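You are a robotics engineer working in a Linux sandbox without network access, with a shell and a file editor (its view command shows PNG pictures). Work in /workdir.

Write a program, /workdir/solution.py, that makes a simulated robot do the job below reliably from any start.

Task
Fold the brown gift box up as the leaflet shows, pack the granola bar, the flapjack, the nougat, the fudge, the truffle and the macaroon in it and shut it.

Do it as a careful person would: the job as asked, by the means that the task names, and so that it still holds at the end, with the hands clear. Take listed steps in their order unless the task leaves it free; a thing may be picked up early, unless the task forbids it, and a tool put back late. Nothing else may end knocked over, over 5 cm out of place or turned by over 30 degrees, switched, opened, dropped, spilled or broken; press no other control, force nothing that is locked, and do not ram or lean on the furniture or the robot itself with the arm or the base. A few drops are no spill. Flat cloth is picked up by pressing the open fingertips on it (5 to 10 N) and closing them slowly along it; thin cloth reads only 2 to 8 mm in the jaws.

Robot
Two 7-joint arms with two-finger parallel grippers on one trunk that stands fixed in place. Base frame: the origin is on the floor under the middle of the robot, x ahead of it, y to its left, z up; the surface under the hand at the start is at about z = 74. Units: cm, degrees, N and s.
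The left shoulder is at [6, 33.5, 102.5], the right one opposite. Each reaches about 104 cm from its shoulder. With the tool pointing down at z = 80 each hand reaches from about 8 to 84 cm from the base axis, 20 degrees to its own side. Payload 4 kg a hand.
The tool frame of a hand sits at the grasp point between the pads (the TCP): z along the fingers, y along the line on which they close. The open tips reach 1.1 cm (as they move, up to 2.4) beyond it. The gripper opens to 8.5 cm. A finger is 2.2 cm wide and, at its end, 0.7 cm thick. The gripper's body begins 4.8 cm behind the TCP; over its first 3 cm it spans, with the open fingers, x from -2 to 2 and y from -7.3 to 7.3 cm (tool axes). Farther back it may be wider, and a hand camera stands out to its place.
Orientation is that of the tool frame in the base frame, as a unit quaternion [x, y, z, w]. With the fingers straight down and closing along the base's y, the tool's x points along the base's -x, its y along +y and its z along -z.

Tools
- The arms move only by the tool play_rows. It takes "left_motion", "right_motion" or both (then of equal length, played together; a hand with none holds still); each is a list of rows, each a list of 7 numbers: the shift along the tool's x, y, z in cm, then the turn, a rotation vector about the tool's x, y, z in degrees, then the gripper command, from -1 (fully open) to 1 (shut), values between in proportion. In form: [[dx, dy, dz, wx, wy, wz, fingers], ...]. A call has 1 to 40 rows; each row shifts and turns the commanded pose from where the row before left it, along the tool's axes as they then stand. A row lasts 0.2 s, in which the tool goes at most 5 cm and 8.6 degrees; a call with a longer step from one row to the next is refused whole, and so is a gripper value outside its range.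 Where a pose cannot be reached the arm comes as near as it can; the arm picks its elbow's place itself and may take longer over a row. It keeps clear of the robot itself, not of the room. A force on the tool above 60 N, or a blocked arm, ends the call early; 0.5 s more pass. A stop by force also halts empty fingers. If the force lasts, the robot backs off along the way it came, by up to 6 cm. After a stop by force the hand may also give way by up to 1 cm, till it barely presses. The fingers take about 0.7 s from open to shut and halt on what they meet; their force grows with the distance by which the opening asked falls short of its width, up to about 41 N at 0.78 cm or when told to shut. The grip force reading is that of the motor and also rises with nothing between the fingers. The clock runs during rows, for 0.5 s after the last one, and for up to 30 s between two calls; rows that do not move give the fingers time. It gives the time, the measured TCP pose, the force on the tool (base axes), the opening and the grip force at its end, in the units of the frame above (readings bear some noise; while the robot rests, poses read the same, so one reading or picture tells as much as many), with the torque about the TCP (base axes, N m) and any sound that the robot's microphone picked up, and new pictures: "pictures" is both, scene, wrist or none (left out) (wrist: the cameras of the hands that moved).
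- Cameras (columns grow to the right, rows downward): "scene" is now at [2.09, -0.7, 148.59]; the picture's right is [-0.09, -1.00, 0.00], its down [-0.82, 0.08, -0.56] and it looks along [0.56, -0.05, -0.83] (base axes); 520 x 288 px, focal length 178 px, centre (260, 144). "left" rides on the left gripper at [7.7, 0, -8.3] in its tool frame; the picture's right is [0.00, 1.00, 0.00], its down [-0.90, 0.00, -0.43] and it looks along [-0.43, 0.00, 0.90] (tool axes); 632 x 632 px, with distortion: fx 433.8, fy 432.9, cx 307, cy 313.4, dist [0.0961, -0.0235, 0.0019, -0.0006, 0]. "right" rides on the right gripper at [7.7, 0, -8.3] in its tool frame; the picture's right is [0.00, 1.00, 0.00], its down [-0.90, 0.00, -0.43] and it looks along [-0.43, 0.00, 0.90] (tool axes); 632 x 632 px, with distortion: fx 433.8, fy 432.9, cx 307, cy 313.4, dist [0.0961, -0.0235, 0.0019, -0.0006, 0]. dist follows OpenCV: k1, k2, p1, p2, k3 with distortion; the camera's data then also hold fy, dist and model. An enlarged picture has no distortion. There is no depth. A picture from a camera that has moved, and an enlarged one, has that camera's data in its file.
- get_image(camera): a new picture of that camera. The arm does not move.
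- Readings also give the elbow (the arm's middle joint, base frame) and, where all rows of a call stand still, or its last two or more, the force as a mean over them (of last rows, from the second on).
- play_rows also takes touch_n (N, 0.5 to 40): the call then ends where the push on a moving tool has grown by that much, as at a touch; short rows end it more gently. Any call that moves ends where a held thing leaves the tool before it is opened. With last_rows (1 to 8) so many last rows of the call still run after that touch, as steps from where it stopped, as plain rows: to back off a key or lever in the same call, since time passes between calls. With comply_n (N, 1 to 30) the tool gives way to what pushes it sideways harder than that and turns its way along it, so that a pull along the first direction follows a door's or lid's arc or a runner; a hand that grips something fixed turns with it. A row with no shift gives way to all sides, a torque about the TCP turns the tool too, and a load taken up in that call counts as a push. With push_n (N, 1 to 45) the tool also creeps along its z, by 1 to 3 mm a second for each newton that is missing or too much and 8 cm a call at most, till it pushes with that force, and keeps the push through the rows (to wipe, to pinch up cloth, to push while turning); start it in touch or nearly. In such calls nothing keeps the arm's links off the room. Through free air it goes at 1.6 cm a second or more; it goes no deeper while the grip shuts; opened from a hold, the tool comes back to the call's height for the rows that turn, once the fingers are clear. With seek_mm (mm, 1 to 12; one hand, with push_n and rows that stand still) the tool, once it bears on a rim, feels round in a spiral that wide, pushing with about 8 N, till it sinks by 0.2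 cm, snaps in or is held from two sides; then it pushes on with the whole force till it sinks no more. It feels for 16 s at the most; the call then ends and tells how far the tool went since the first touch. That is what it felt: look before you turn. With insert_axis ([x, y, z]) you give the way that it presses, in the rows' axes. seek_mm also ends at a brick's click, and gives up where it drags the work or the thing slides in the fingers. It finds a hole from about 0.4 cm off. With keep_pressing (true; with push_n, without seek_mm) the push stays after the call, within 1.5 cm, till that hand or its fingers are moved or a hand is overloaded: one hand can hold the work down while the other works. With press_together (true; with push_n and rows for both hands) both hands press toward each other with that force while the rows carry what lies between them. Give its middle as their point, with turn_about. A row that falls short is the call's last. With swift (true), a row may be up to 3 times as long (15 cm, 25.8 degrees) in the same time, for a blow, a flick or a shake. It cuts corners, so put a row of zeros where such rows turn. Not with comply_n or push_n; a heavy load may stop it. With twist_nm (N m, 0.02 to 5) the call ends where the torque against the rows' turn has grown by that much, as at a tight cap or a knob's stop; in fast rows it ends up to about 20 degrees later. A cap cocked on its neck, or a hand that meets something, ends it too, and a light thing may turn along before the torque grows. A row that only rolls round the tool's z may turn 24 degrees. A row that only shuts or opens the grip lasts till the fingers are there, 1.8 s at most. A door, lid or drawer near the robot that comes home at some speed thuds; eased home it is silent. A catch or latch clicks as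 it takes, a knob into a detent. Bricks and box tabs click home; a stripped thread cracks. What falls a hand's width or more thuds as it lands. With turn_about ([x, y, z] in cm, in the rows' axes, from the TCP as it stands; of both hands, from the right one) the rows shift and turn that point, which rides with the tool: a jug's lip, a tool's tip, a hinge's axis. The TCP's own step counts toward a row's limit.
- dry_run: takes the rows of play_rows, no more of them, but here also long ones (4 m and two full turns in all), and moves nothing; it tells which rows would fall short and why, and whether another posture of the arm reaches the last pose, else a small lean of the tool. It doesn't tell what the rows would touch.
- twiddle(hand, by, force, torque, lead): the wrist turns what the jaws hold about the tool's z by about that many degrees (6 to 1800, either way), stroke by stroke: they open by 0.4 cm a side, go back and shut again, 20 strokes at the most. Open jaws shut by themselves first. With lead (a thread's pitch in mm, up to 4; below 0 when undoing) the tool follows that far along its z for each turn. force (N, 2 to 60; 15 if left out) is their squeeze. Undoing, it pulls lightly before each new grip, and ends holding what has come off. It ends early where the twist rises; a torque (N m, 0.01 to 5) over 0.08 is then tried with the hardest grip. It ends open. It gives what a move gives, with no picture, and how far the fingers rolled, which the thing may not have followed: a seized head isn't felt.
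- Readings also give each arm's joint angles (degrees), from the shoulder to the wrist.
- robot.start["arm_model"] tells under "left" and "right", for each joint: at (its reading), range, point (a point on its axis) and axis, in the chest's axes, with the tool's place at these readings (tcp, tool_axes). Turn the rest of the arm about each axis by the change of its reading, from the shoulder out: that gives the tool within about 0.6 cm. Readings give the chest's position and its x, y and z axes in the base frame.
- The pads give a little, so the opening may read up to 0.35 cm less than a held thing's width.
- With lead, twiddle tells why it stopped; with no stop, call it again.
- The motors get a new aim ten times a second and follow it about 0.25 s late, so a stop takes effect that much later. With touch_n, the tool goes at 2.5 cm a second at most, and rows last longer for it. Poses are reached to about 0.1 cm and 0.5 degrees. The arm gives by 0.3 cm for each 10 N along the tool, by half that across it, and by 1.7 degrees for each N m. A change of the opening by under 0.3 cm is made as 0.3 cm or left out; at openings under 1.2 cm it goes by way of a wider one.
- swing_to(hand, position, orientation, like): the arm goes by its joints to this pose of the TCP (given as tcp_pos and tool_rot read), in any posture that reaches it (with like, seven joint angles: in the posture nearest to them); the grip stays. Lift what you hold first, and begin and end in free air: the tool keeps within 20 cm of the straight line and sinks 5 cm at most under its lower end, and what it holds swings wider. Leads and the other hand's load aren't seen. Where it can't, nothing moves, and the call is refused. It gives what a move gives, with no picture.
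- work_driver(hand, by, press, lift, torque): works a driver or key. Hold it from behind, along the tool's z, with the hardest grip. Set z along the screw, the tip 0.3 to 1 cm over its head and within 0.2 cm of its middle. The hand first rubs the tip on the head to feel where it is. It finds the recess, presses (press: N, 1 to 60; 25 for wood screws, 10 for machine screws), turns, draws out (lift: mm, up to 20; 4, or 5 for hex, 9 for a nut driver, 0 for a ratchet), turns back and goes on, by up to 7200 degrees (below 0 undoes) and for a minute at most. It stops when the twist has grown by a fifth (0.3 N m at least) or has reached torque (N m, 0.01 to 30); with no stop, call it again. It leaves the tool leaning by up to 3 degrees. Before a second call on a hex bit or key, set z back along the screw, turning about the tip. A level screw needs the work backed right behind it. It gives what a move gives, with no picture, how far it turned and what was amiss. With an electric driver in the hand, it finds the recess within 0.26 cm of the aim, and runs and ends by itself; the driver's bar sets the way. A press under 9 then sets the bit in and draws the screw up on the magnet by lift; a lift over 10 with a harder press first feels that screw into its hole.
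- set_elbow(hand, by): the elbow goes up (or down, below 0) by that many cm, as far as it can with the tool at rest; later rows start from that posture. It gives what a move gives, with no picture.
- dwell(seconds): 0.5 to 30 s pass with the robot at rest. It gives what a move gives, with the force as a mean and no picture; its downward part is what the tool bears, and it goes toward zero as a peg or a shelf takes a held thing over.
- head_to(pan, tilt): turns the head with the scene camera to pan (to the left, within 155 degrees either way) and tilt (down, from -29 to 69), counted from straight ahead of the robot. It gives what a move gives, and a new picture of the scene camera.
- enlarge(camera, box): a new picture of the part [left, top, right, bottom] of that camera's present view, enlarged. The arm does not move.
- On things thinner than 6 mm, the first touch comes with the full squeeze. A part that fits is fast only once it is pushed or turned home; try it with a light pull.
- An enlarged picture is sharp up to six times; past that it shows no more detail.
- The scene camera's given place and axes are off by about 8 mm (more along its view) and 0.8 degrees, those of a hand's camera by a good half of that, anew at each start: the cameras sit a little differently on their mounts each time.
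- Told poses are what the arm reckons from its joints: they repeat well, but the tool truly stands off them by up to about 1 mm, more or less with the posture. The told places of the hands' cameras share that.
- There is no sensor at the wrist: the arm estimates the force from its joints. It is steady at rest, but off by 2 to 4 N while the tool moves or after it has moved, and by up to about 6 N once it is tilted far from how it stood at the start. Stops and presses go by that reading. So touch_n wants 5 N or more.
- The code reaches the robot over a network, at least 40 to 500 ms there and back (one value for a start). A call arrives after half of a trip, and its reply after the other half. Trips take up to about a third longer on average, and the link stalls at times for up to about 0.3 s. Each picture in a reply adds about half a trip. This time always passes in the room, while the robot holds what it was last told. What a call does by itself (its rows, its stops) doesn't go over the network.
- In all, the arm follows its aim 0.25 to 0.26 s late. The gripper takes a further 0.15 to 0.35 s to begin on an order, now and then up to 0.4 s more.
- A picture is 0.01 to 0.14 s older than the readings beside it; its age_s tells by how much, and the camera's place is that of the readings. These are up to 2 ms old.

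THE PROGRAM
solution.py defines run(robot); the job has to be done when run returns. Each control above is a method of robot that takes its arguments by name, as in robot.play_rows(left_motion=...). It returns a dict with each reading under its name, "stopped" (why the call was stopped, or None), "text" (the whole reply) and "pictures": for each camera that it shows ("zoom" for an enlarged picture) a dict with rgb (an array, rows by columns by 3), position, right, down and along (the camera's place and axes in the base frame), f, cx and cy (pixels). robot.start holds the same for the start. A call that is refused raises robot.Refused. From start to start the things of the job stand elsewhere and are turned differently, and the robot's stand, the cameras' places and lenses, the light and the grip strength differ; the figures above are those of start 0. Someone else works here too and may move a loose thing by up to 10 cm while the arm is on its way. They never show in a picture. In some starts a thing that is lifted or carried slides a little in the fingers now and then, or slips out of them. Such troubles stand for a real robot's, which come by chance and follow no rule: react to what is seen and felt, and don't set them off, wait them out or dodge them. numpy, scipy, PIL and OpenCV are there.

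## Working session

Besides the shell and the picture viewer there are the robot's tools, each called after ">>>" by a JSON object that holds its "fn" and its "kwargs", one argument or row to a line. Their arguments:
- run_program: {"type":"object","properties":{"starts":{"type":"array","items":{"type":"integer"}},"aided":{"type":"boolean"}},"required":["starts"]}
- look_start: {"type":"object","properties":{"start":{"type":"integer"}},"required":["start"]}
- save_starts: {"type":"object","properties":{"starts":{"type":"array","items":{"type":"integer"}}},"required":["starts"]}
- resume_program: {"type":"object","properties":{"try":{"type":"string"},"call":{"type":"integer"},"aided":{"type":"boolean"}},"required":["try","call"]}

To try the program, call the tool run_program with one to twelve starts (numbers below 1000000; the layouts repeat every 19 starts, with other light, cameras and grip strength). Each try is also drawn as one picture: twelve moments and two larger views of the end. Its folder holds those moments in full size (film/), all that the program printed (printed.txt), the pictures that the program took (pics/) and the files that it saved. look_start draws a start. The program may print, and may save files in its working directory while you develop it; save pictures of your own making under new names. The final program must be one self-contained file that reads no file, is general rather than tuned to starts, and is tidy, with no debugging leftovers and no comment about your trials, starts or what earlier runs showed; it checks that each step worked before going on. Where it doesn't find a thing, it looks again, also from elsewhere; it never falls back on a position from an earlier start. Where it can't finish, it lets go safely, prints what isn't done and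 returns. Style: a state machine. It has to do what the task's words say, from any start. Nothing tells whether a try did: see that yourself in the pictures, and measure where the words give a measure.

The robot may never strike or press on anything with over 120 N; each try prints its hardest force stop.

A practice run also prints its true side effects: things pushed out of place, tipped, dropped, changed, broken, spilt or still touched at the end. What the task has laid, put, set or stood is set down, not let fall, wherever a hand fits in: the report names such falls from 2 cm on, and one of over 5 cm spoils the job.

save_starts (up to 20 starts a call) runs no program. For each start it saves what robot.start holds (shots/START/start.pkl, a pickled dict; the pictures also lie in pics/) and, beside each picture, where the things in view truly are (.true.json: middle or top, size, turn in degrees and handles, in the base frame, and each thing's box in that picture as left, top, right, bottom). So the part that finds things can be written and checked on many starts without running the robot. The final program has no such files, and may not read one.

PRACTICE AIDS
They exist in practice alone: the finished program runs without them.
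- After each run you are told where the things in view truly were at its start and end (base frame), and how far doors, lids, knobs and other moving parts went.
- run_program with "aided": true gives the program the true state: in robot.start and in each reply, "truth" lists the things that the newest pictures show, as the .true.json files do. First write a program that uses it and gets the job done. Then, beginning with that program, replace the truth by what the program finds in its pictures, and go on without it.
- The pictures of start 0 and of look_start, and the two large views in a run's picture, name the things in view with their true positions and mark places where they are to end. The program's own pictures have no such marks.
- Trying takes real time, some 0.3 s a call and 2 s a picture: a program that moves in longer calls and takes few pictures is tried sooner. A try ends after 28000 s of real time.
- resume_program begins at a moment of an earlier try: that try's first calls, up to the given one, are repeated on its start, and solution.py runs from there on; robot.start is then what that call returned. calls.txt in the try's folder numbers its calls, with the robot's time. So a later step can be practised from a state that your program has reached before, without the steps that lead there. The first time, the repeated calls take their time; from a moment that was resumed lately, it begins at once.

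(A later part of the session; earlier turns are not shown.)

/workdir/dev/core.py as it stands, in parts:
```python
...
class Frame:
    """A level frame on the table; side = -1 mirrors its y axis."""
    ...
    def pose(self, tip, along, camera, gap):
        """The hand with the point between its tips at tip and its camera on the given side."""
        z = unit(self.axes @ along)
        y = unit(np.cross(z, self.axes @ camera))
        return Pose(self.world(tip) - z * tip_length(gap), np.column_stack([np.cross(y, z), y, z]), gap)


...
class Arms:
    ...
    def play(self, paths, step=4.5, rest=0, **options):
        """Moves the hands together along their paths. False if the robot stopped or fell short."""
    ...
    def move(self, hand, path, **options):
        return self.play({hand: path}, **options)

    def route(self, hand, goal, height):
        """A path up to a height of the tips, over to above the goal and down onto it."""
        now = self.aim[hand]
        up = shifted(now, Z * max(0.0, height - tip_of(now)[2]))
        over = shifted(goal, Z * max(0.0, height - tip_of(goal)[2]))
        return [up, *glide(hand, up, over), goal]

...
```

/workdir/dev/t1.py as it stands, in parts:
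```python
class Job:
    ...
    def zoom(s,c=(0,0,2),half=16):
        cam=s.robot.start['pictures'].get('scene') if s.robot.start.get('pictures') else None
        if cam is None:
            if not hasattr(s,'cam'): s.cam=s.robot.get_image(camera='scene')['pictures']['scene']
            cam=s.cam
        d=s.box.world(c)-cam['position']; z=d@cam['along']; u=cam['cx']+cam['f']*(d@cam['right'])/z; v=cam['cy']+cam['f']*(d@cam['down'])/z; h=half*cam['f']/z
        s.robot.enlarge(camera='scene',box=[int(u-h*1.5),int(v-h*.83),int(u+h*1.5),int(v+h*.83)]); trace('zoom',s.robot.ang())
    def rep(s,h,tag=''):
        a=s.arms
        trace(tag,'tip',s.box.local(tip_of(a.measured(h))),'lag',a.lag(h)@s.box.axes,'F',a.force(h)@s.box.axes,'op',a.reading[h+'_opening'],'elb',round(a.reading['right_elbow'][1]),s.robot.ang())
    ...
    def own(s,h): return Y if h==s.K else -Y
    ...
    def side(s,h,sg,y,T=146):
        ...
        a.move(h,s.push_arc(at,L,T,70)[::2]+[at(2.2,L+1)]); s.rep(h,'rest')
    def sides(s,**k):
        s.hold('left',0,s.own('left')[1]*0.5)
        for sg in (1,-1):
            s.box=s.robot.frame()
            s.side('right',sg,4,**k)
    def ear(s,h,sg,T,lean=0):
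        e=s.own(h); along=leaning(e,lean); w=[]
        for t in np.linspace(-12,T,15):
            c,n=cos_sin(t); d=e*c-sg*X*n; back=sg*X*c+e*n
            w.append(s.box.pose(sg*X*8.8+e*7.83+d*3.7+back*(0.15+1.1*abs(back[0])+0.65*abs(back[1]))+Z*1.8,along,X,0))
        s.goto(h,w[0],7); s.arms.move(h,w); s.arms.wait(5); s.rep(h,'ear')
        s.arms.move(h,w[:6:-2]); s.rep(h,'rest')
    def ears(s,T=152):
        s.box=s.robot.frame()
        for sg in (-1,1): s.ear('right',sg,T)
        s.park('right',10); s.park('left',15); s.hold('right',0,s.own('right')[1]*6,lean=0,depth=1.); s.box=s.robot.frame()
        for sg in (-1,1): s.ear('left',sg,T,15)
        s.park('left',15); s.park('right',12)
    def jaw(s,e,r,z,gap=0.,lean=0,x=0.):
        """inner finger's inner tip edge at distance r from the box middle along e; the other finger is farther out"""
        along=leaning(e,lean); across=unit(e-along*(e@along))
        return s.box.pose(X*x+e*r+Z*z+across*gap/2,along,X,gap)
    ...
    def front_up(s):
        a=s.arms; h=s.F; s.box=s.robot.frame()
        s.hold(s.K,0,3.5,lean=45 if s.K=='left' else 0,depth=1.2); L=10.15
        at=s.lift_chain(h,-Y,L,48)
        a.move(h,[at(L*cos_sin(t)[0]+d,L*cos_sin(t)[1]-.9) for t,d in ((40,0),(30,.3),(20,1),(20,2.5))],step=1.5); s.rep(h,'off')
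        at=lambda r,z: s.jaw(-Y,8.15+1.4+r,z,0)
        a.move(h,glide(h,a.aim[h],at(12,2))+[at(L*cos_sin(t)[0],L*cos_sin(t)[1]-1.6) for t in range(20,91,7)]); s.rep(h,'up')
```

```bash
cd /workdir && dev/pr 220 | tail -n +8; d=$(ls -d runs/* | tail -1); dev/mont 2 1 $d/pics/*zoom.png
```

```text
up tip [ -0.03 -12.02   8.64] lag [-0.03  0.04  0.09] F [-1.12 -3.67  0.9 ] op 5.02 elb -26 #9 t=156 fw=83 iw=7 lbe=87 lfe=88 ls=78 rbe=86 rfe=88 rs=77 wt=8 box [40.0, -2.9, 74.1] 2.0 0
roll tip [ 0.07 -7.66  6.02] lag [0.06 0.23 0.47] F [-1.    0.03  7.  ] op 5.28 elb -22 #10 t=159 fw=94 iw=13 lbe=87 lfe=109 ls=78 rbe=86 rfe=109 rs=77 wt=49 box [40.0, -2.9, 74.1] 2.0 0
roll tip [ 0.07 -7.55  5.06] lag [0.06 0.34 0.48] F [-0.98  0.63  7.  ] op 5.45 elb -22 #11 t=162 fw=92 iw=12 lbe=87 lfe=108 ls=80 rbe=86 rfe=109 rs=80 wt=58 box [40.0, -2.9, 74.1] 2.0 0
roll tip [ 0.06 -7.71  3.96] lag [0.06 0.18 0.34] F [ 1.18 -0.64  4.2 ] op 5.68 elb -22 #12 t=164 fw=80 iw=11 lbe=87 lfe=95 ls=81 rbe=86 rfe=96 rs=81 wt=72 box [40.0, -2.9, 74.1] 2.0 0
   TEXT 13 stopped in row 5 (right hand): the held thing left the tool; the commanded pose is now the measured one
STOP stopped in row 5 (right hand): the held thing left the tool; the commanded pose is now the measured one [] [(array([0.05, 0.2 , 0.46]), [30.0, 34.3, -4.9, 112.3, 4.5, 33.0, -35.7], [26.79, -21.61, 137.3])]
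roll tip [ 0.07 -7.18  4.05] lag [0. 0. 0.] F [-0.94 -1.17  3.1 ] op 4.59 elb -22 #13 t=167 fw=84 iw=8 lbe=87 lfe=99 ls=82 rbe=86 rfe=100 rs=82 wt=71 box [40.0, -2.9, 74.1] 2.0 0
roll tip [ 0.1  -6.85  3.71] lag [0.09 0.05 0.15] F [-0.33 -0.99  5.4 ] op 3.6 elb -21 #14 t=169 fw=91 iw=6 lbe=86 lfe=104 ls=83 rbe=85 rfe=105 rs=83 wt=66 box [40.0, -2.7, 74.1] 2.0 0
zoom #16 t=169 fw=92 iw=6 lbe=86 lfe=105 rbe=85 rfe=105 wt=66 box [40.0, -2.7, 74.1] 2.0 0
roll tip [ 0.14 -6.83  3.32] lag [0.12 0.07 0.44] F [-0.92 -0.57 11.9 ] op 3.63 elb -21 #17 t=172 fw=92 iw=8 lbe=86 lfe=104 rbe=85 rfe=105 wt=66 box [40.0, -2.6, 74.1] 2.0 0
roll tip [ 0.12 -6.83  2.39] lag [0.11 0.16 0.24] F [-0.36  1.31  8.  ] op 4.09 elb -20 #18 t=174 fw=89 iw=10 lbe=86 lfe=103 rbe=85 rfe=104 wt=78 box [40.0, -2.6, 74.1] 2.0 0
roll tip [ 0.12 -6.95  1.91] lag [0.11 0.24 0.22] F [-0.84  2.03  7.1 ] op 4.22 elb -20 #19 t=176 fw=87 iw=10 lbe=86 lfe=100 rbe=85 rfe=101 wt=85 box [40.0, -2.6, 74.1] 2.0 0
zoom #20 t=176 fw=87 iw=10 lbe=86 lfe=100 rbe=85 rfe=101 wt=86 box [40.0, -2.6, 74.1] 2.0 0
roll tip [ 0.11 -7.31  1.84] lag [0.11 0.18 0.13] F [0.04 1.4  4.8 ] op 4.22 elb -21 #21 t=179 fw=83 iw=10 lbe=86 lfe=95 rbe=85 rfe=96 wt=90 box [40.0, -2.6, 74.1] 2.0 0
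roll tip [ 0.1  -7.52  1.81] lag [0.09 0.17 0.09] F [-0.36  1.11  4.6 ] op 4.22 elb -21 #22 t=180 fw=80 iw=10 lbe=86 lfe=92 rbe=85 rfe=93 wt=93 box [40.0, -2.6, 74.1] 2.0 0
roll tip [ 0.1  -7.63  1.78] lag [0.1  0.16 0.05] F [-0.27  0.91  4.9 ] op 4.22 elb -21 #23 t=182 fw=79 iw=10 lbe=86 lfe=91 rbe=85 rfe=91 wt=94 box [40.0, -2.6, 74.1] 2.0 0
zoom #24 t=182 fw=79 iw=10 lbe=86 lfe=91 rbe=85 rfe=91 wt=94 box [40.0, -2.6, 74.1] 2.0 0
open tip [ 0.1  -7.63  1.78] lag [0.1  0.16 0.15] F [-0.37  0.91  5.3 ] op 4.22 elb -21 #25 t=185 fw=79 iw=10 lbe=86 lfe=91 rbe=85 rfe=91 wt=95 box [40.0, -2.6, 74.1] 2.0 0
   TEXT 26 stopped in row 3 (right hand): the held thing left the tool; the commanded pose is now the measured one
STOP stopped in row 3 (right hand): the held thing left the tool; the commanded pose is now the measured one [] [(array([-0.08,  0.01, -0.31]), [29.1, 28.7, -5.3, 109.9, 3.6, 41.6, -34.7], [23.89, -23.69, 139.41])]
open tip [-0.08 -7.78  8.72] lag [0. 0. 0.] F [-0.51 -0.38 -0.3 ] op 3.27 elb -24 #26 t=186 fw=54 iw=2 lbe=86 lfe=88 rbe=85 rfe=87 wt=56 box [39.9, -2.6, 74.1] 2.0 0
zoom #27 t=186 fw=53 iw=2 lbe=86 lfe=88 rbe=85 rfe=87 wt=56 box [39.9, -2.6, 74.1] 2.0 0
```

View /workdir/tmp/a.png

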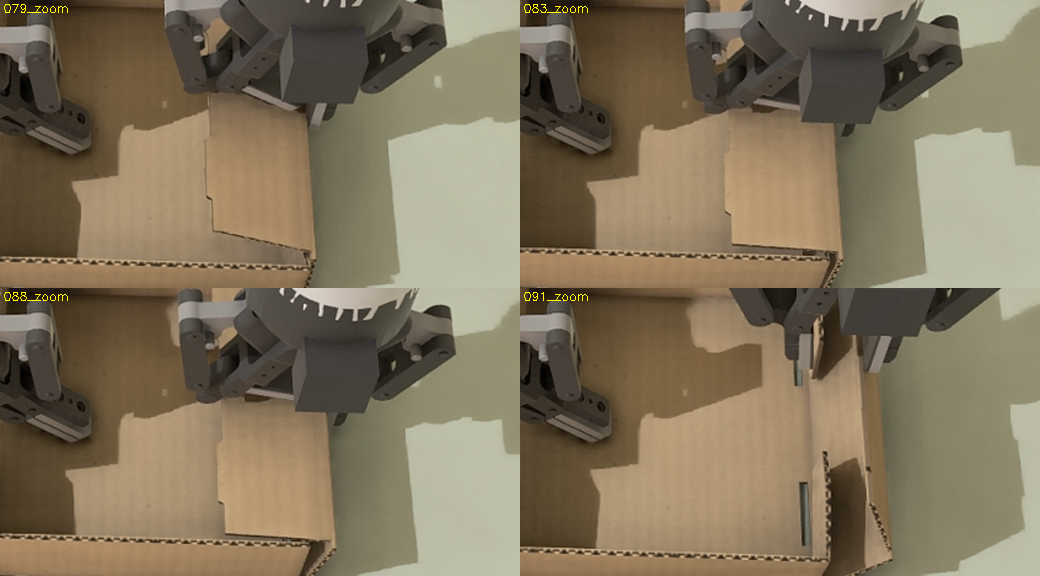

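```bash
cd /workdir
sed -i 's/at=lambda r,z: s.jaw(-Y,8.15+1.4+r,z,5)/at=lambda r,z: s.jaw(-Y,8.15+1.4+r,z,0)/' dev/t1.py && cat > dev/e10.py <<'E'
def run(robot):
    s=Job(robot); a=s.arms; h=s.F
    s.front_up()
    a.move(h,[s.jaw(-Y,r,z) for r,z in ((7.5,8.3),(6.3,7.5),(5.4,6.5),(4.8,5.5))],step=.6); s.rep(h,'roll')
    for i,(r,z) in enumerate(((4.6,4.5),(4.6,3.6),(4.8,2.8),(5.1,2.1),(5.5,1.6),(6.0,1.2),(6.5,1.0),(6.9,1.0))):
        a.move(h,[s.jaw(-Y,r,z)],step=.3,rest=3); s.rep(h,'roll')
        if i in(2,4): s.zoom((0,-6,3),9)
    s.zoom((0,-6,3),9)
    a.move(h,[s.jaw(-Y,5,2),s.jaw(-Y,4.5,4),s.jaw(-Y,4.5,11)],step=1,rest=4); s.rep(h,'open'); s.zoom((0,-6,3),9)
E
dev/mk dev/e10.py
```

```text
(no output)
```

>>> {"fn": "resume_program", "kwargs": {
  "try": "016_start9",
  "call": 40,
  "aided": true
}}

```text
start 9: the program ran to its end; ended at 185 s after 24 calls; force stops 1, the hardest at 61 N; side effects: gift box is still touched; picture: runs/020_start9/film.png
truly, at the start (base frame, cm): brown gift box middle [39.9, -2.8, 74.1], turned 2.0 degrees; granola bar middle [65.5, 21.9, 74.8], turned 134.0 degrees; brown gift box inside top [39.9, -2.6, 74.3], turned 2.0 degrees; flapjack middle [58.9, 7.9, 74.9], turned 7.0 degrees; nougat middle [57.1, -19.9, 75.0], turned 150.0 degrees; fudge middle [67.4, -6.0, 75.0], turned 7.0 degrees; truffle middle [64.5, -23.3, 75.1], turned 149.0 degrees; macaroon middle [60.0, -6.2, 75.1], turned 59.0 degrees; brown gift box back wall middle [39.6, 7.8, 74.1], turned to -0.0 degrees (shut 90.0, open 0.0); brown gift box lid middle [39.3, 17.8, 74.1], turned to 0.0 degrees (shut 90.0, open 0.0); brown gift box right lid wing middle [49.3, 18.4, 74.1], turned to 0.0 degrees (shut 90.0,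 open 0.0); brown gift box right back ear middle [50.6, 8.0, 74.1], turned to 0.0 degrees (shut 90.0, open 0.0); brown gift box inner wall middle [40.3, -18.8, 74.1], turned to 0.0 degrees (shut 90.0, open 0.0); brown gift box wall top middle [40.3, -16.1, 74.1], turned to -0.0 degrees (shut 90.0, open 0.0); brown gift box lid flap middle [39.0, 27.4, 74.1], turned to 0.0 degrees (shut 90.0, open 0.0); brown gift box left lid wing middle [29.2, 17.9, 74.1], turned to 0.0 degrees (shut 90.0, open 0.0)
truly, at the end (base frame, cm): brown gift box middle [40.1, -4.4, 74.1], turned 2.0 degrees; granola bar middle [65.5, 21.9, 74.8], turned 134.0 degrees; brown gift box inside top [40.1, -4.2, 74.3], turned 2.0 degrees; flapjack middle [58.9, 7.9, 74.9], turned 7.0 degrees; nougat middle [57.1, -19.9, 75.0], turned 150.0 degrees; truffle middle [64.5, -23.3, 75.1], turned 149.0 degrees; brown gift box back wall middle [39.7, 6.2, 74.1], turned to 0.0 degrees (shut 90.0, open 0.0); brown gift box right back ear middle [46.2, 3.8, 76.9], turned to 85.2 degrees (shut 90.0, open 0.0); brown gift box left back ear middle [33.5, 3.4, 76.9], turned to 86.3 degrees (shut 90.0, open 0.0); brown gift box inner wall middle [40.4, -13.4, 80.0], turned to 34.2 degrees (shut 90.0, open 0.0); brown gift box right side middle [49.1, -4.1, 76.5], turned to 81.5 degrees (shut 90.0, open 0.0); brown gift box left side middle [31.1, -4.7, 76.5], turned to 82.4 degrees (shut 90.0, open 0.0); brown gift box wall top middle [40.4, -15.4, 78.3], turned to 56.3 degrees (shut 90.0, open 0.0); brown gift box left front ear middle [34.3, -12.5, 76.9], turned to 88.1 degrees (shut 90.0, open 0.0); brown gift box front wall middle [40.4, -14.0, 76.1], turned to 52.3 degrees (shut 90.0, open 0.0); brown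 gift box right front ear middle [46.4, -12.2, 77.0], turned to 86.9 degrees (shut 90.0, open 0.0)
truly, parts that move: brown gift box back wall turns from 90 (shut) to 0 (open) degrees: -0 at the start, -0 to -0 on the way, 0 at the end; brown gift box lid turns from 90 (shut) to 0 (open) degrees: 0 at the start, 0 to 0 on the way, -0 at the end; brown gift box right lid wing turns from 90 (shut) to 0 (open) degrees: 0 at the start, 0 to 0 on the way, 0 at the end; brown gift box right back ear turns from 90 (shut) to 0 (open) degrees: 0 at the start, 0 to 85.5 on the way, 85.2 at the end; brown gift box inner wall turns from 90 (shut) to 0 (open) degrees: 0 at the start, 0 to 62.4 on the way, 34.2 at the end; brown gift box wall top turns from 90 (shut) to 0 (open) degrees: -0 at the start, -0 to 98 on the way, 56.3 at the end; brown gift box lid flap turns from 90 (shut) to 0 (open) degrees: 0 at the start, 0 to 0 on the way, 0 at the end; brown gift box left lid wing turns from 90 (shut) to 0 (open) degrees: 0 at the start, 0 to 0 on the way, 0 at the end
```

```bash
cd /workdir && dev/pr 220 | tail -n +8; d=$(ls -d runs/* | tail -1); dev/mont 2 1 $d/pics/*zoom.png
```

```text
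up tip [-0.05 -9.51  8.67] lag [-0.05  0.04  0.12] F [-0.71 -3.48  1.5 ] op 0.0 elb -25 #9 t=156 fw=78 iw=8 lbe=87 lfe=88 ls=78 rbe=86 rfe=87 rs=77 wt=19 box [40.0, -2.9, 74.1] 2.0 0
roll tip [ 0.   -5.01  6.01] lag [-0.01 -0.2   0.51] F [-2.1  -6.34  9.5 ] op 0.0 elb -21 #10 t=159 fw=94 iw=15 lbe=87 lfe=113 ls=80 rbe=86 rfe=113 rs=80 wt=56 box [40.0, -2.9, 74.1] 2.0 0
roll tip [-0.03 -4.96  5.51] lag [-0.04 -0.35  1.01] F [-4.8  -9.45 20.9 ] op 0.0 elb -21 #11 t=162 fw=93 iw=24 lbe=87 lfe=115 ls=82 rbe=86 rfe=115 rs=82 wt=58 box [40.0, -2.9, 74.1] 2.0 0
roll tip [-0.01 -4.99  5.24] lag [-0.02 -0.37  1.64] F [ -8.03 -13.35  36.4 ] op 0.0 elb -20 #12 t=164 fw=92 iw=30 lbe=87 lfe=116 ls=84 rbe=86 rfe=116 rs=84 wt=59 box [40.0, -2.9, 74.1] 2.0 0
roll tip [-0.01 -5.01  5.1 ] lag [-0.03 -0.2   2.3 ] F [-10.6  -12.47  49.2 ] op 0.0 elb -21 #13 t=166 fw=92 iw=30 lbe=87 lfe=116 ls=86 rbe=86 rfe=116 rs=86 wt=62 box [40.0, -2.9, 74.1] 2.0 0
zoom #15 t=166 fw=92 iw=30 lbe=87 lfe=116 ls=86 rbe=86 rfe=116 rs=86 wt=64 box [40.0, -2.9, 74.1] 2.0 0
   TEXT 16 stopped in row 4 (right hand): the force on the tool passed its limit at 61 N (the readings are from after the stop); the commanded pose is now the measured one
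STOP stopped in row 4 (right hand): the force on the tool passed its limit at 61 N (the readings are from after the stop); the commanded pose is now the measured one ['right'] [(array([0.06, 0.13, 2.97]), [33.0, 34.0, -4
roll tip [ 0.07 -4.98  5.07] lag [0. 0. 0.] F [-2.47 -2.02  7.3 ] op 0.0 elb -21 #16 t=169 fw=91 iw=27 lbe=87 lfe=103 ls=86 rbe=86 rfe=102 rs=86 wt=67 box [40.1, -2.8, 74.1] 2.0 0
roll tip [ 0.02 -5.17  1.58] lag [ 0.01  0.32 -0.02] F [1.2  3.26 5.3 ] op 0.0 elb -19 #17 t=173 fw=90 iw=57 lbe=87 lfe=91 ls=90 rbe=85 rfe=91 rs=90 wt=98 box [40.1, -3.0, 74.1] 2.0 0
zoom #18 t=173 fw=90 iw=57 lbe=87 ls=90 rbe=85 rfe=91 rs=90 wt=98 box [40.1, -3.0, 74.1] 2.0 0
roll tip [ 0.01 -5.64  1.24] lag [0.   0.35 0.04] F [0.3  2.99 5.7 ] op 0.0 elb -19 #19 t=176 fw=90 iw=60 lbe=86 ls=90 rbe=85 rfe=90 rs=90 wt=98 box [40.1, -3.4, 74.1] 2.0 0
roll tip [ 0.02 -5.97  1.15] lag [0.01 0.51 0.15] F [-0.55  4.82  7.2 ] op 0.0 elb -20 #20 t=177 fw=89 iw=61 lbe=86 ls=90 rbe=85 rfe=90 rs=90 wt=97 box [40.1, -3.7, 74.1] 2.0 0
roll tip [ 0.01 -6.49  1.  ] lag [0.   0.39 0.  ] F [-0.07  4.2   4.  ] op 0.0 elb -20 #21 t=179 fw=89 iw=62 lbe=86 ls=90 rbe=85 rfe=90 rs=90 wt=97 box [40.1, -4.3, 74.1] 2.0 0
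zoom #22 t=179 fw=89 iw=62 lbe=86 ls=90 rbe=85 rfe=90 rs=90 wt=97 box [40.1, -4.3, 74.1] 2.0 0
open tip [-0.08 -4.47 10.81] lag [-0.08  0.03 -0.19] F [-0.3  -0.09 -0.5 ] op 0.0 elb -23 #23 t=184 fw=52 iw=34 lbe=86 ls=82 rbe=85 rfe=87 rs=82 wt=56 box [40.1, -4.4, 74.1] 2.0 0
zoom #24 t=184 fw=52 iw=34 lbe=86 lfe=88 ls=82 rbe=85 rfe=87 rs=82 wt=56 box [40.1, -4.4, 74.1] 2.0 0
```

View /workdir/tmp/a.png

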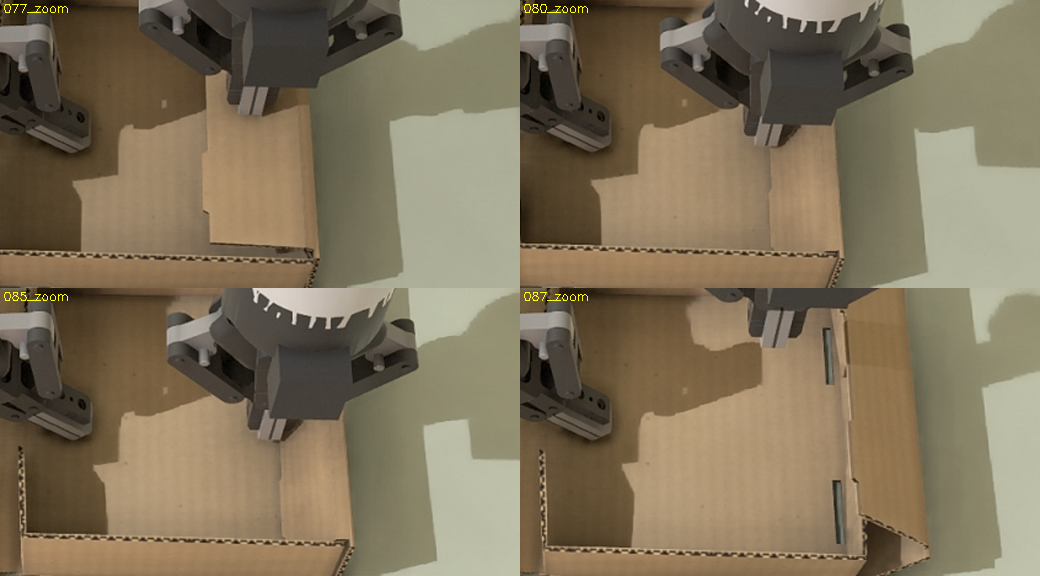

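```bash
cd /workdir
python - <<'E'
s=open('/workdir/dev/t1.py').read()
s=s.replace("s.side('right',sg,4,**k)","s.side('right',sg,4,T[sg<0])").replace("def sides(s,**k):","def sides(s,T):")
s=s.replace("for t in np.linspace(-12,T,15):","for t in np.linspace(-35,T,17):")
s=s.replace("else 0,depth=1.2); L=10.15","else 0,depth=1.7); L=10.15")
s+='''    def roll(s):
        a=s.arms; h=s.F
        a.move(h,[s.jaw(-Y,r,z) for r,z in ((7.5,8.3),(6.3,7.5),(5.4,6.5),(4.8,5.5))],step=.6); s.rep(h,'roll')
        for i,(r,z) in enumerate(((4.6,4.5),(4.6,3.6),(4.8,2.8),(5.1,2.1),(5.5,1.6),(6.0,1.2),(6.5,1.1),(7,1.1),(7.5,1.1))):
            a.move(h,[s.jaw(-Y,r,z)],step=.3,rest=1); s.rep(h,'roll')
        s.zoom((0,-6,3),9)
        a.move(h,[s.jaw(-Y,5,2),s.jaw(-Y,4.5,4),s.jaw(-Y,4.5,11)],step=1,rest=4); s.rep(h,'open'); s.zoom((0,-6,3),9)
'''
open('/workdir/dev/t1.py','w').write(s)
E
cat > dev/e7.py <<'E'
def run(robot):
    s=Job(robot); v=int(round(s.box.origin[0]))
    s.arms.play({h:s.arms.route(h,s.box.pose(s.own(h)*d+Z*16,-Z,X,0),92) for h,d in(('right',6),('left',16))})
    s.sides({40:(160,160),37:(170,170)}[v]); s.ears(); s.front_up(); s.roll()
E
dev/mk dev/e7.py
```

```text
(no output)
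```

>>> {"fn": "run_program", "kwargs": {
  "starts": [9,13],
  "aided": true
}}

```text
start 9: the program ran to its end; ended at 185 s after 61 calls; force stops 0; side effects: gift box is still touched; picture: runs/021_start9/film.png
truly, at the start (base frame, cm): brown gift box middle [39.9, -2.8, 74.1], turned 2.0 degrees; granola bar middle [65.5, 21.9, 74.8], turned 134.0 degrees; brown gift box inside top [39.9, -2.6, 74.3], turned 2.0 degrees; flapjack middle [58.9, 7.9, 74.9], turned 7.0 degrees; nougat middle [57.1, -19.9, 75.0], turned 150.0 degrees; fudge middle [67.4, -6.0, 75.0], turned 7.0 degrees; truffle middle [64.5, -23.3, 75.1], turned 149.0 degrees; macaroon middle [60.0, -6.2, 75.1], turned 59.0 degrees; brown gift box back wall middle [39.6, 7.8, 74.1], turned to -0.0 degrees (shut 90.0, open 0.0); brown gift box lid middle [39.3, 17.8, 74.1], turned to 0.0 degrees (shut 90.0, open 0.0); brown gift box right lid wing middle [49.3, 18.4, 74.1], turned to 0.0 degrees (shut 90.0, open 0.0); brown gift box right back ear middle [50.6, 8.0, 74.1], turned to 0.0 degrees (shut 90.0, open 0.0); brown gift box inner wall middle [40.3, -18.8, 74.1], turned to 0.0 degrees (shut 90.0, open 0.0); brown gift box wall top middle [40.3, -16.1, 74.1], turned to -0.0 degrees (shut 90.0, open 0.0); brown gift box lid flap middle [39.0, 27.4, 74.1], turned to 0.0 degrees (shut 90.0, open 0.0); brown gift box left lid wing middle [29.2, 17.9, 74.1], turned to 0.0 degrees (shut 90.0, open 0.0)
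truly, at the end (base frame, cm): brown gift box middle [39.9, -3.3, 74.1], turned 2.0 degrees; granola bar middle [65.5, 21.9, 74.8], turned 134.0 degrees; brown gift box inside top [39.9, -3.1, 74.3], turned 2.0 degrees; flapjack middle [58.9, 7.9, 74.9], turned 7.0 degrees; nougat middle [57.1, -19.9, 75.0], turned 150.0 degrees; fudge middle [67.4, -6.0, 75.0], turned 7.0 degrees; truffle middle [64.5, -23.3, 75.1], turned 149.0 degrees; macaroon middle [60.0, -6.2, 75.1], turned 59.0 degrees; brown gift box back wall middle [39.6, 7.3, 74.2], turned to 0.2 degrees (shut 90.0, open 0.0); brown gift box left back ear middle [33.7, 4.5, 76.6], turned to 88.5 degrees (shut 90.0, open 0.0); brown gift box right back ear middle [45.8, 4.9, 76.7], turned to 87.3 degrees (shut 90.0, open 0.0); brown gift box inner wall middle [40.2, -12.3, 79.8], turned to 54.7 degrees (shut 90.0, open 0.0); brown gift box left side middle [31.2, -3.5, 76.6], turned to 88.3 degrees (shut 90.0, open 0.0); brown gift box right side middle [48.7, -3.0, 76.6], turned to 87.0 degrees (shut 90.0, open 0.0); brown gift box wall top middle [40.2, -14.4, 78.3], turned to 43.5 degrees (shut 90.0, open 0.0); brown gift box front wall middle [40.2, -12.9, 76.0], turned to 51.5 degrees (shut 90.0, open 0.0)
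truly, parts that move: brown gift box back wall turns from 90 (shut) to 0 (open) degrees: -0 at the start, -0 to 0.2 on the way, 0.2 at the end; brown gift box lid turns from 90 (shut) to 0 (open) degrees: 0 at the start, 0 to 0 on the way, -0 at the end; brown gift box right lid wing turns from 90 (shut) to 0 (open) degrees: 0 at the start, 0 to 0 on the way, 0 at the end; brown gift box right back ear turns from 90 (shut) to 0 (open) degrees: 0 at the start, -27.9 to 150.1 on the way, 87.3 at the end; brown gift box inner wall turns from 90 (shut) to 0 (open) degrees: 0 at the start, 0 to 96.7 on the way, 54.7 at the end; brown gift box wall top turns from 90 (shut) to 0 (open) degrees: -0 at the start, -0 to 77.4 on the way, 43.5 at the end; brown gift box lid flap turns from 90 (shut) to 0 (open) degrees: 0 at the start, 0 to 0 on the way, 0 at the end; brown gift box left lid wing turns from 90 (shut) to 0 (open) degrees: 0 at the start, 0 to 0 on the way, 0 at the end

start 13: the program ran to its end; ended at 166 s after 61 calls; force stops 0; side effects: gift box is still touched; picture: runs/021_start13/film.png
truly, at the start (base frame, cm): brown gift box middle [37.1, -3.2, 74.1], turned 2.0 degrees; granola bar middle [54.4, 30.2, 74.8], turned -29.0 degrees; brown gift box inside top [37.1, -3.1, 74.3], turned 2.0 degrees; flapjack middle [68.0, 6.1, 74.9], turned 5.0 degrees; nougat middle [61.3, -13.5, 75.0], turned -16.0 degrees; fudge middle [53.0, -25.4, 75.0], turned -44.0 degrees; truffle middle [54.0, 19.5, 75.1], turned -157.0 degrees; macaroon middle [58.8, -20.8, 75.1], turned -86.0 degrees; brown gift box right front ear middle [48.5, -13.6, 74.1], turned to -0.0 degrees (shut 90.0, open 0.0); brown gift box inner wall middle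 [37.7, -19.2, 74.1], turned to 0.0 degrees (shut 90.0, open 0.0); brown gift box wall top middle [37.6, -16.6, 74.1], turned to -0.0 degrees (shut 90.0, open 0.0); brown gift box front wall middle [37.5, -13.8, 74.1], turned to -0.0 degrees (shut 90.0, open 0.0); brown gift box right lid wing middle [46.4, 18.0, 74.1], turned to 0.0 degrees (shut 90.0, open 0.0); brown gift box right side middle [48.2, -2.8, 74.1], turned to 0.0 degrees (shut 90.0, open 0.0); brown gift box right back ear middle [47.8, 7.7, 74.1], turned to 0.0 degrees (shut 90.0, open 0.0); brown gift box left front ear middle [26.4, -14.4, 74.1], turned to -0.0 degrees (shut 90.0, open 0.0)
truly, at the end (base frame, cm): brown gift box middle [36.3, -3.5, 74.1], turned 6.0 degrees; granola bar middle [54.4, 30.2, 74.8], turned -29.0 degrees; brown gift box inside top [36.3, -3.3, 74.3], turned 6.0 degrees; flapjack middle [68.0, 6.1, 74.9], turned 5.0 degrees; nougat middle [61.3, -13.5, 75.0], turned -16.0 degrees; fudge middle [53.0, -25.4, 75.0], turned -44.0 degrees; truffle middle [54.0, 19.5, 75.1], turned -157.0 degrees; macaroon middle [58.8, -20.8, 75.1], turned -86.0 degrees; brown gift box back wall middle [35.3, 7.0, 74.1], turned to 0.0 degrees (shut 90.0, open 0.0); brown gift box right side middle [46.2, -2.5, 76.2], turned to 58.2 degrees (shut 90.0, open 0.0); brown gift box right back ear middle [45.4, 8.0, 76.0], turned to -7.3 degrees (shut 90.0, open 0.0); brown gift box left side middle [25.3, -4.6, 74.2], turned to 0.1 degrees (shut 90.0, open 0.0); brown gift box left back ear middle [24.3, 5.9, 74.2], turned to 0.2 degrees (shut 90.0, open 0.0); brown gift box right front ear middle [44.5, -10.7, 77.7], turned to 87.7 degrees (shut 90.0, open 0.0); brown gift box front wall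 middle [37.4, -13.9, 74.8], turned to 16.8 degrees (shut 90.0, open 0.0); brown gift box wall top middle [37.6, -16.5, 75.6], turned to 1.1 degrees (shut 90.0, open 0.0)
truly, parts that move: brown gift box right front ear turns from 90 (shut) to 0 (open) degrees: -0 at the start, -72.2 to 151.4 on the way, 87.7 at the end; brown gift box inner wall turns from 90 (shut) to 0 (open) degrees: 0 at the start, 0 to 9.2 on the way, 1.2 at the end; brown gift box wall top turns from 90 (shut) to 0 (open) degrees: -0 at the start, -0 to 10.3 on the way, 1.1 at the end; brown gift box front wall turns from 90 (shut) to 0 (open) degrees: -0 at the start, -0 to 40.5 on the way, 16.8 at the end; brown gift box right lid wing turns from 90 (shut) to 0 (open) degrees: 0 at the start, 0 to 0 on the way, 0 at the end; brown gift box right side turns from 90 (shut) to 0 (open) degrees: 0 at the start, 0 to 158.8 on the way, 58.2 at the end; brown gift box right back ear turns from 90 (shut) to 0 (open) degrees: 0 at the start, -72.1 to 0 on the way, -7.3 at the end; brown gift box left front ear turns from 90 (shut) to 0 (open) degrees: -0 at the start, -0 to 1.8 on the way, 1.2 at the end
```

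```bash
cd /workdir && dev/pr 220 | grep -v -E '^(edge|A up|ear|hold|off|zoom)' | sed 's/ op .* #/ #/'
```

```text
== /workdir/runs/021_start13
B in tip [14.46 -4.38  0.26] lag [ 0.42 -0.26  0.04] F [ 6.58 -3.54 -1.8 ] #7 t=18 rs=9 box [36.9, -3.3, 74.1] 1.0 0
over tip [ 6.11 -4.01  1.63] lag [ 0.1  -0.01  0.6 ] F [ 2.14 -1.58 11.6 ] #9 t=30 rbe=-72 rfe=-72 rs=159 box [36.9, -3.4, 74.1] 1.0 0
rest tip [11.76 -4.    6.01] lag [-0.11 -0.01  0.09] F [ 0.58 -0.52 -2.7 ] #10 t=32 rbe=-39 rfe=-39 rs=93 box [36.9, -3.4, 74.1] 1.0 0
B in tip [-14.72  -4.23   0.31] lag [-0.04 -0.11  0.11] F [-0.25 -1.89  1.  ] #14 t=43 rbe=-39 rs=93 box [36.9, -3.4, 74.1] 1.0 0
over tip [-6.73 -4.07  1.04] lag [-0.06 -0.06  0.04] F [-0.21 -0.49 -2.  ] #16 t=55 rbe=-39 rs=93 box [36.9, -3.4, 74.1] 1.0 0
rest tip [-12.54  -4.19   5.95] lag [ 0.   -0.19  0.05] F [ 2.26 -1.46 -2.1 ] #17 t=57 rbe=-39 rs=93 box [36.9, -3.4, 74.1] 1.0 0
rest tip [ -6.29 -10.94   1.83] lag [ 0.02 -0.08  0.03] F [ 0.08 -1.    0.9 ] #21 t=70 rbe=-39 rs=93 box [36.9, -3.4, 74.1] 1.0 0
rest tip [  6.26 -10.96   1.78] lag [-0.05 -0.1  -0.02] F [ 0.97 -1.42 -1.4 ] #25 t=83 rbe=-39 rfe=88 rs=87 box [36.9, -3.4, 74.1] 1.0 0
rest tip [-6.36 10.84  1.78] lag [-0.06 -0.02 -0.02] F [-0.6   0.01  0.6 ] #33 t=105 rfe=88 rs=87 box [37.0, -3.3, 74.1] 1.0 0
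rest tip [ 6.29 10.76  1.75] lag [-0.03 -0.09 -0.05] F [0.01 0.3  0.6 ] #37 t=118 rbe=-7 rfe=88 rs=58 box [36.3, -3.5, 74.1] 6.0 0
B in tip [  0.1  -19.49   0.29] lag [-0.02 -0.41  0.08] F [ 2.6 -8.   0.3] #45 t=136 fw=5 iw=3 rbe=-7 rs=58 wt=3 box [36.3, -3.5, 74.1] 6.0 0
lifted tip [ -0.06 -15.78   6.86] lag [-0.05 -0.07  0.16] F [-1.38 -3.68 -1.9 ] #46 t=140 fw=40 iw=9 rbe=-7 rfe=88 rs=58 wt=10 box [36.3, -3.5, 74.1] 6.0 0
up tip [-0.12 -9.61  8.63] lag [-0.13 -0.05  0.08] F [ 1.14 -2.63 -1.8 ] #48 t=147 fw=17 iw=1 rbe=-7 rfe=88 rs=58 wt=1 box [36.3, -3.5, 74.1] 6.0 0
roll tip [-0.11 -4.89  5.55] lag [-0.11 -0.09  0.05] F [ 0.6  -1.97  0.6 ] #49 t=150 fw=17 iw=1 rbe=-7 rfe=88 rs=58 wt=1 box [36.3, -3.5, 74.1] 6.0 0
roll tip [-0.05 -4.62  4.62] lag [-0.06 -0.02  0.12] F [ 0.93 -2.71  0.3 ] #50 t=152 fw=17 iw=1 rbe=-7 rfe=88 rs=58 wt=1 box [36.3, -3.5, 74.1] 6.0 0
roll tip [-0.04 -4.62  3.71] lag [-0.05 -0.02  0.11] F [ 1.04 -1.61  0.1 ] #51 t=153 fw=17 iw=1 rbe=-7 rfe=88 rs=58 wt=1 box [36.3, -3.5, 74.1] 6.0 0
roll tip [-0.07 -4.92  2.85] lag [-0.08 -0.12  0.05] F [ 0.16 -1.42 -0.9 ] #52 t=155 fw=17 iw=1 rbe=-7 rfe=88 rs=58 wt=1 box [36.3, -3.5, 74.1] 6.0 0
roll tip [-0.06 -5.14  2.18] lag [-0.07 -0.04  0.08] F [-0.22 -2.19 -0.5 ] #53 t=156 fw=17 iw=1 rbe=-7 rfe=88 rs=58 wt=1 box [36.3, -3.5, 74.1] 6.0 0
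roll tip [-0.13 -5.55  1.72] lag [-0.13 -0.05  0.12] F [-0.33 -1.27 -0.1 ] #54 t=157 fw=17 iw=1 rbe=-7 rfe=88 rs=58 wt=1 box [36.3, -3.5, 74.1] 6.0 0
roll tip [-0.11 -6.06  1.32] lag [-0.11 -0.06  0.12] F [-0.7  -1.94 -0.1 ] #55 t=159 fw=17 iw=1 rbe=-7 rfe=88 rs=58 wt=1 box [36.3, -3.5, 74.1] 6.0 0
roll tip [-0.02 -6.58  1.19] lag [-0.02 -0.08  0.09] F [-0.11 -1.09  0.9 ] #56 t=160 fw=17 iw=1 lfe=1 rbe=-7 rfe=88 rs=58 wt=1 box [36.3, -3.5, 74.1] 6.0 0
roll tip [-0.07 -7.05  1.25] lag [-0.07 -0.04  0.15] F [ 0.11 -1.92 -0.4 ] #57 t=161 fw=17 iw=1 lfe=1 rbe=-7 rfe=88 rs=58 wt=1 box [36.3, -3.5, 74.1] 6.0 0
roll tip [-0.07 -7.54  1.22] lag [-0.07 -0.04  0.12] F [-0.16 -1.59 -2.  ] #58 t=162 fw=17 iw=1 lfe=1 rbe=-7 rfe=88 rs=58 wt=1 box [36.3, -3.5, 74.1] 6.0 0
open tip [-0.08 -4.54 11.08] lag [-0.09 -0.04  0.08] F [ 1.04 -1.61 -0.2 ] #60 t=166 fw=17 rbe=-7 rfe=88 rs=58 wt=1 box [36.3, -3.5, 74.1] 6.0 0
== /workdir/runs/021_start9
B in tip [14.52 -4.31  0.18] lag [ 0.47 -0.19  0.02] F [ 6.77 -1.1  -1.1 ] #7 t=20 rs=10 box [39.7, -2.9, 74.1] 1.0 0
over tip [ 6.5  -3.94  2.29] lag [0.27 0.05 0.69] F [ 0.63 -2.42 11.  ] #9 t=33 rbe=-28 rfe=-28 rs=147 box [39.7, -2.9, 74.1] 1.0 0
rest tip [11.76 -3.98  5.84] lag [-0.12  0.01 -0.02] F [ 0.12  0.7  -0.6 ] #10 t=36 rbe=-13 rfe=-12 rs=86 box [39.7, -2.9, 74.1] 1.0 0
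B in tip [-14.53  -4.3    0.03] lag [-0.49 -0.18 -0.14] F [-6.82 -1.39 -3.3 ] #14 t=46 ls=6 rbe=-13 rs=86 box [39.8, -2.9, 74.1] 2.0 0
over tip [-6.39 -3.97  1.93] lag [-0.18  0.04  0.34] F [-4.51 -0.53  8.5 ] #16 t=58 lbe=-48 lfe=-48 ls=152 rbe=-13 rs=86 box [39.9, -2.9, 74.1] 2.0 0
rest tip [-11.97  -4.04   5.87] lag [-0.1  -0.03 -0.  ] F [ 0.78 -1.51 -1.5 ] #17 t=61 lbe=-24 lfe=-24 ls=89 rbe=-13 rs=86 box [39.9, -2.9, 74.1] 2.0 0
rest tip [ -6.44 -10.87   1.75] lag [-0.13 -0.01 -0.05] F [-0.46 -1.99 -0.5 ] #21 t=75 lfe=90 ls=85 rbe=-13 rs=86 box [39.9, -2.9, 74.1] 2.0 0
rest tip [  6.22 -10.83   1.72] lag [-0.09  0.02 -0.08] F [-0.23 -1.09  0.8 ] #25 t=90 lfe=90 ls=85 rfe=87 rs=82 box [39.9, -2.9, 74.1] 2.0 0
rest tip [-6.3  10.78  1.85] lag [ 0.01 -0.07  0.05] F [-0.38  0.81 -0.6 ] #33 t=113 lbe=89 lfe=90 ls=84 rfe=87 box [39.9, -2.9, 74.1] 2.0 0
rest tip [ 6.25 10.86  1.87] lag [-0.05  0.01  0.07] F [ 0.87 -1.03 -2.2 ] #37 t=128 lfe=90 ls=84 rbe=87 rfe=87 box [39.9, -2.9, 74.1] 2.0 0
B in tip [  0.   -19.59   0.04] lag [-0.1  -0.45 -0.11] F [-0.23 -7.4   0.3 ] #45 t=148 fw=4 iw=2 lbe=88 ls=84 rbe=87 rs=83 wt=2 box [39.9, -2.9, 74.1] 2.0 0
lifted tip [ -0.09 -15.88   6.61] lag [-0.09 -0.12 -0.03] F [ 0.4  -3.41 -1.1 ] #46 t=152 fw=39 iw=10 lbe=88 ls=84 rbe=87 rs=83 wt=12 box [39.9, -2.9, 74.1] 2.0 0
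up tip [-0.13 -9.52  8.6 ] lag [-0.13  0.03  0.05] F [-0.66 -2.08  0.9 ] #48 t=160 fw=74 iw=9 lbe=88 lfe=90 ls=84 rbe=87 wt=24 box [39.9, -2.9, 74.1] 2.0 0
roll tip [-0.07 -5.01  5.71] lag [-0.08 -0.2   0.21] F [ 0.53 -5.42  4.6 ] #49 t=164 fw=91 iw=25 lbe=88 lfe=102 rbe=87 rfe=99 wt=57 box [39.9, -2.9, 74.1] 2.0 0
roll tip [-0.05 -4.62  4.93] lag [-0.06 -0.01  0.43] F [-0.04 -4.7   8.8 ] #50 t=166 fw=91 iw=45 lbe=88 lfe=100 rbe=87 rfe=98 wt=54 box [39.9, -2.9, 74.1] 2.0 0
roll tip [-0.05 -4.49  3.8 ] lag [-0.06  0.11  0.2 ] F [-0.01 -0.4   5.2 ] #51 t=168 fw=91 iw=59 lbe=88 lfe=95 rbe=87 rfe=94 wt=60 box [39.9, -2.9, 74.1] 2.0 0
roll tip [-0.03 -4.56  3.04] lag [-0.04  0.23  0.24] F [0.11 0.4  5.1 ] #52 t=169 fw=91 iw=70 lbe=88 lfe=94 rbe=87 rfe=94 wt=62 box [39.9, -2.9, 74.1] 2.0 0
roll tip [ 0.01 -4.78  2.32] lag [0.   0.32 0.22] F [0.65 1.48 4.5 ] #53 t=171 fw=88 iw=71 lbe=88 lfe=89 rbe=87 rfe=89 wt=73 box [39.9, -2.9, 74.1] 2.0 0
roll tip [-0.02 -5.16  1.76] lag [-0.04  0.33  0.16] F [1.96 2.04 4.  ] #54 t=173 fw=88 iw=80 lbe=88 lfe=89 rbe=87 rfe=89 wt=75 box [39.9, -2.9, 74.1] 2.0 0
roll tip [-0.03 -5.63  1.41] lag [-0.04  0.36  0.21] F [0.7  3.38 4.2 ] #55 t=174 fw=89 iw=90 lbe=88 lfe=90 rbe=87 rfe=90 wt=77 box [39.9, -2.9, 74.1] 2.0 0
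roll tip [-0.06 -5.71  1.35] lag [-0.08  0.77  0.25] F [-0.23  8.91  5.3 ] #56 t=176 fw=89 iw=91 lbe=88 lfe=90 rbe=87 rfe=90 wt=77 box [39.9, -2.9, 74.1] 2.0 0
roll tip [-0.05 -5.88  1.37] lag [-0.07  1.08  0.27] F [ 1.03 13.97  4.4 ] #57 t=177 fw=89 iw=93 lbe=88 lfe=90 rbe=87 rfe=90 wt=76 box [39.9, -3.1, 74.1] 2.0 0
roll tip [-0.04 -6.13  1.45] lag [-0.06  1.32  0.35] F [-0.05 17.81  4.  ] #58 t=179 fw=89 iw=96 lbe=88 lfe=90 rbe=87 rfe=90 wt=75 box [39.9, -3.3, 74.1] 2.0 0
open tip [-0.1  -4.56 11.05] lag [-0.11 -0.06  0.05] F [-0.81 -0.38 -0.1 ] #60 t=184 fw=52 iw=55 lbe=88 ls=88 rbe=87 rs=87 wt=44 box [39.9, -3.3, 74.1] 2.0 0
```

```bash
cd /workdir && grep -E '^(edge|A up|hold)' runs/021_start13/log.txt | cut -c1-140; cat > dev/e10.py <<'E'
def run(robot):
    s=Job(robot); a=s.arms; h=s.F
    s.box=Frame([39.93,-2.9,74],1.8)
    a.aim[h]=s.jaw(-Y,6.5,1.1)
    for r,z in ((6.5,1.5),(6.5,1.8),(6.8,2.0),(7.2,2.0),(7.6,2.0),(8,2.0),(8.4,1.8),(8.8,1.6),(9.2,1.4)):
        a.move(h,[s.jaw(-Y,r,z)],step=.3,rest=1); s.rep(h,'roll')
    s.zoom((0,-6,3),9)
    a.move(h,[s.jaw(-Y,5,2),s.jaw(-Y,4.5,4),s.jaw(-Y,4.5,11)],step=1,rest=4); s.rep(h,'open'); s.zoom((0,-6,3),9)
E
dev/mk dev/e10.py
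```

```text
hold tip [0.11 0.42 0.63] lag [ 0.09 -0.06  1.25] F [-0.4   5.42 31.5 ] op 0.0 elb -27 #3 t=10  box [37.1, -3.3, 74.1] 2.0 0
edge tip [14.76 -3.91  0.07] lag [ 0.35 -0.03  0.27] F [ 6.62 -2.24  1.8 ] op 4.02 elb -20 #5 t=14  box [37.1, -3.3, 74.1] 2.0 0
A up tip [14.59 -3.94  0.65] lag [ 0.44 -0.06  0.06] F [ 8.09 -0.49 -4.5 ] op 4.02 elb -25 #6 t=16 rs=11 box [37.0, -3.3, 74.1] 2.0 0
edge tip [-15.46  -3.88   0.05] lag [-1.03 -0.01  0.25] F [-21.64   2.54   7.6 ] op 4.02 elb -15 #12 t=38 rbe=-39 rs=93 box [36.9, -3.4, 74.
A up tip [-14.83  -4.04   0.58] lag [-0.05 -0.16  0.01] F [-0.3   0.11 -1.2 ] op 4.02 elb -18 #13 t=41 rbe=-39 rs=93 box [36.9, -3.4, 74.1] 
hold tip [ 0.03 -6.05  0.24] lag [ 0.02 -0.04  0.94] F [-3.32 -5.32 18.2 ] op 0.0 elb -21 #29 t=92 rfe=88 rs=87 box [36.9, -3.3, 74.1] 1.0 0
hold tip [-0.02  3.49  0.6 ] lag [-0.03  0.02  1.51] F [-0.25  6.46 40.2 ] op 0.0 elb -30 #41 t=126 rbe=-7 rfe=88 rs=58 box [36.3, -3.5, 74.
edge tip [ -0.17 -19.61   0.06] lag [-0.05 -0.31  0.26] F [ 0.4  -6.98  4.9 ] op 4.02 elb -33 #43 t=132 rbe=-7 rs=58 box [36.3, -3.5, 74.1] 
A up tip [ -0.27 -19.51   0.72] lag [-0.14 -0.37  0.03] F [ 1.66 -8.41  0.  ] op 4.02 elb -37 #44 t=134 fw=5 iw=2 rbe=-7 rs=58 wt=3 box [36.
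```

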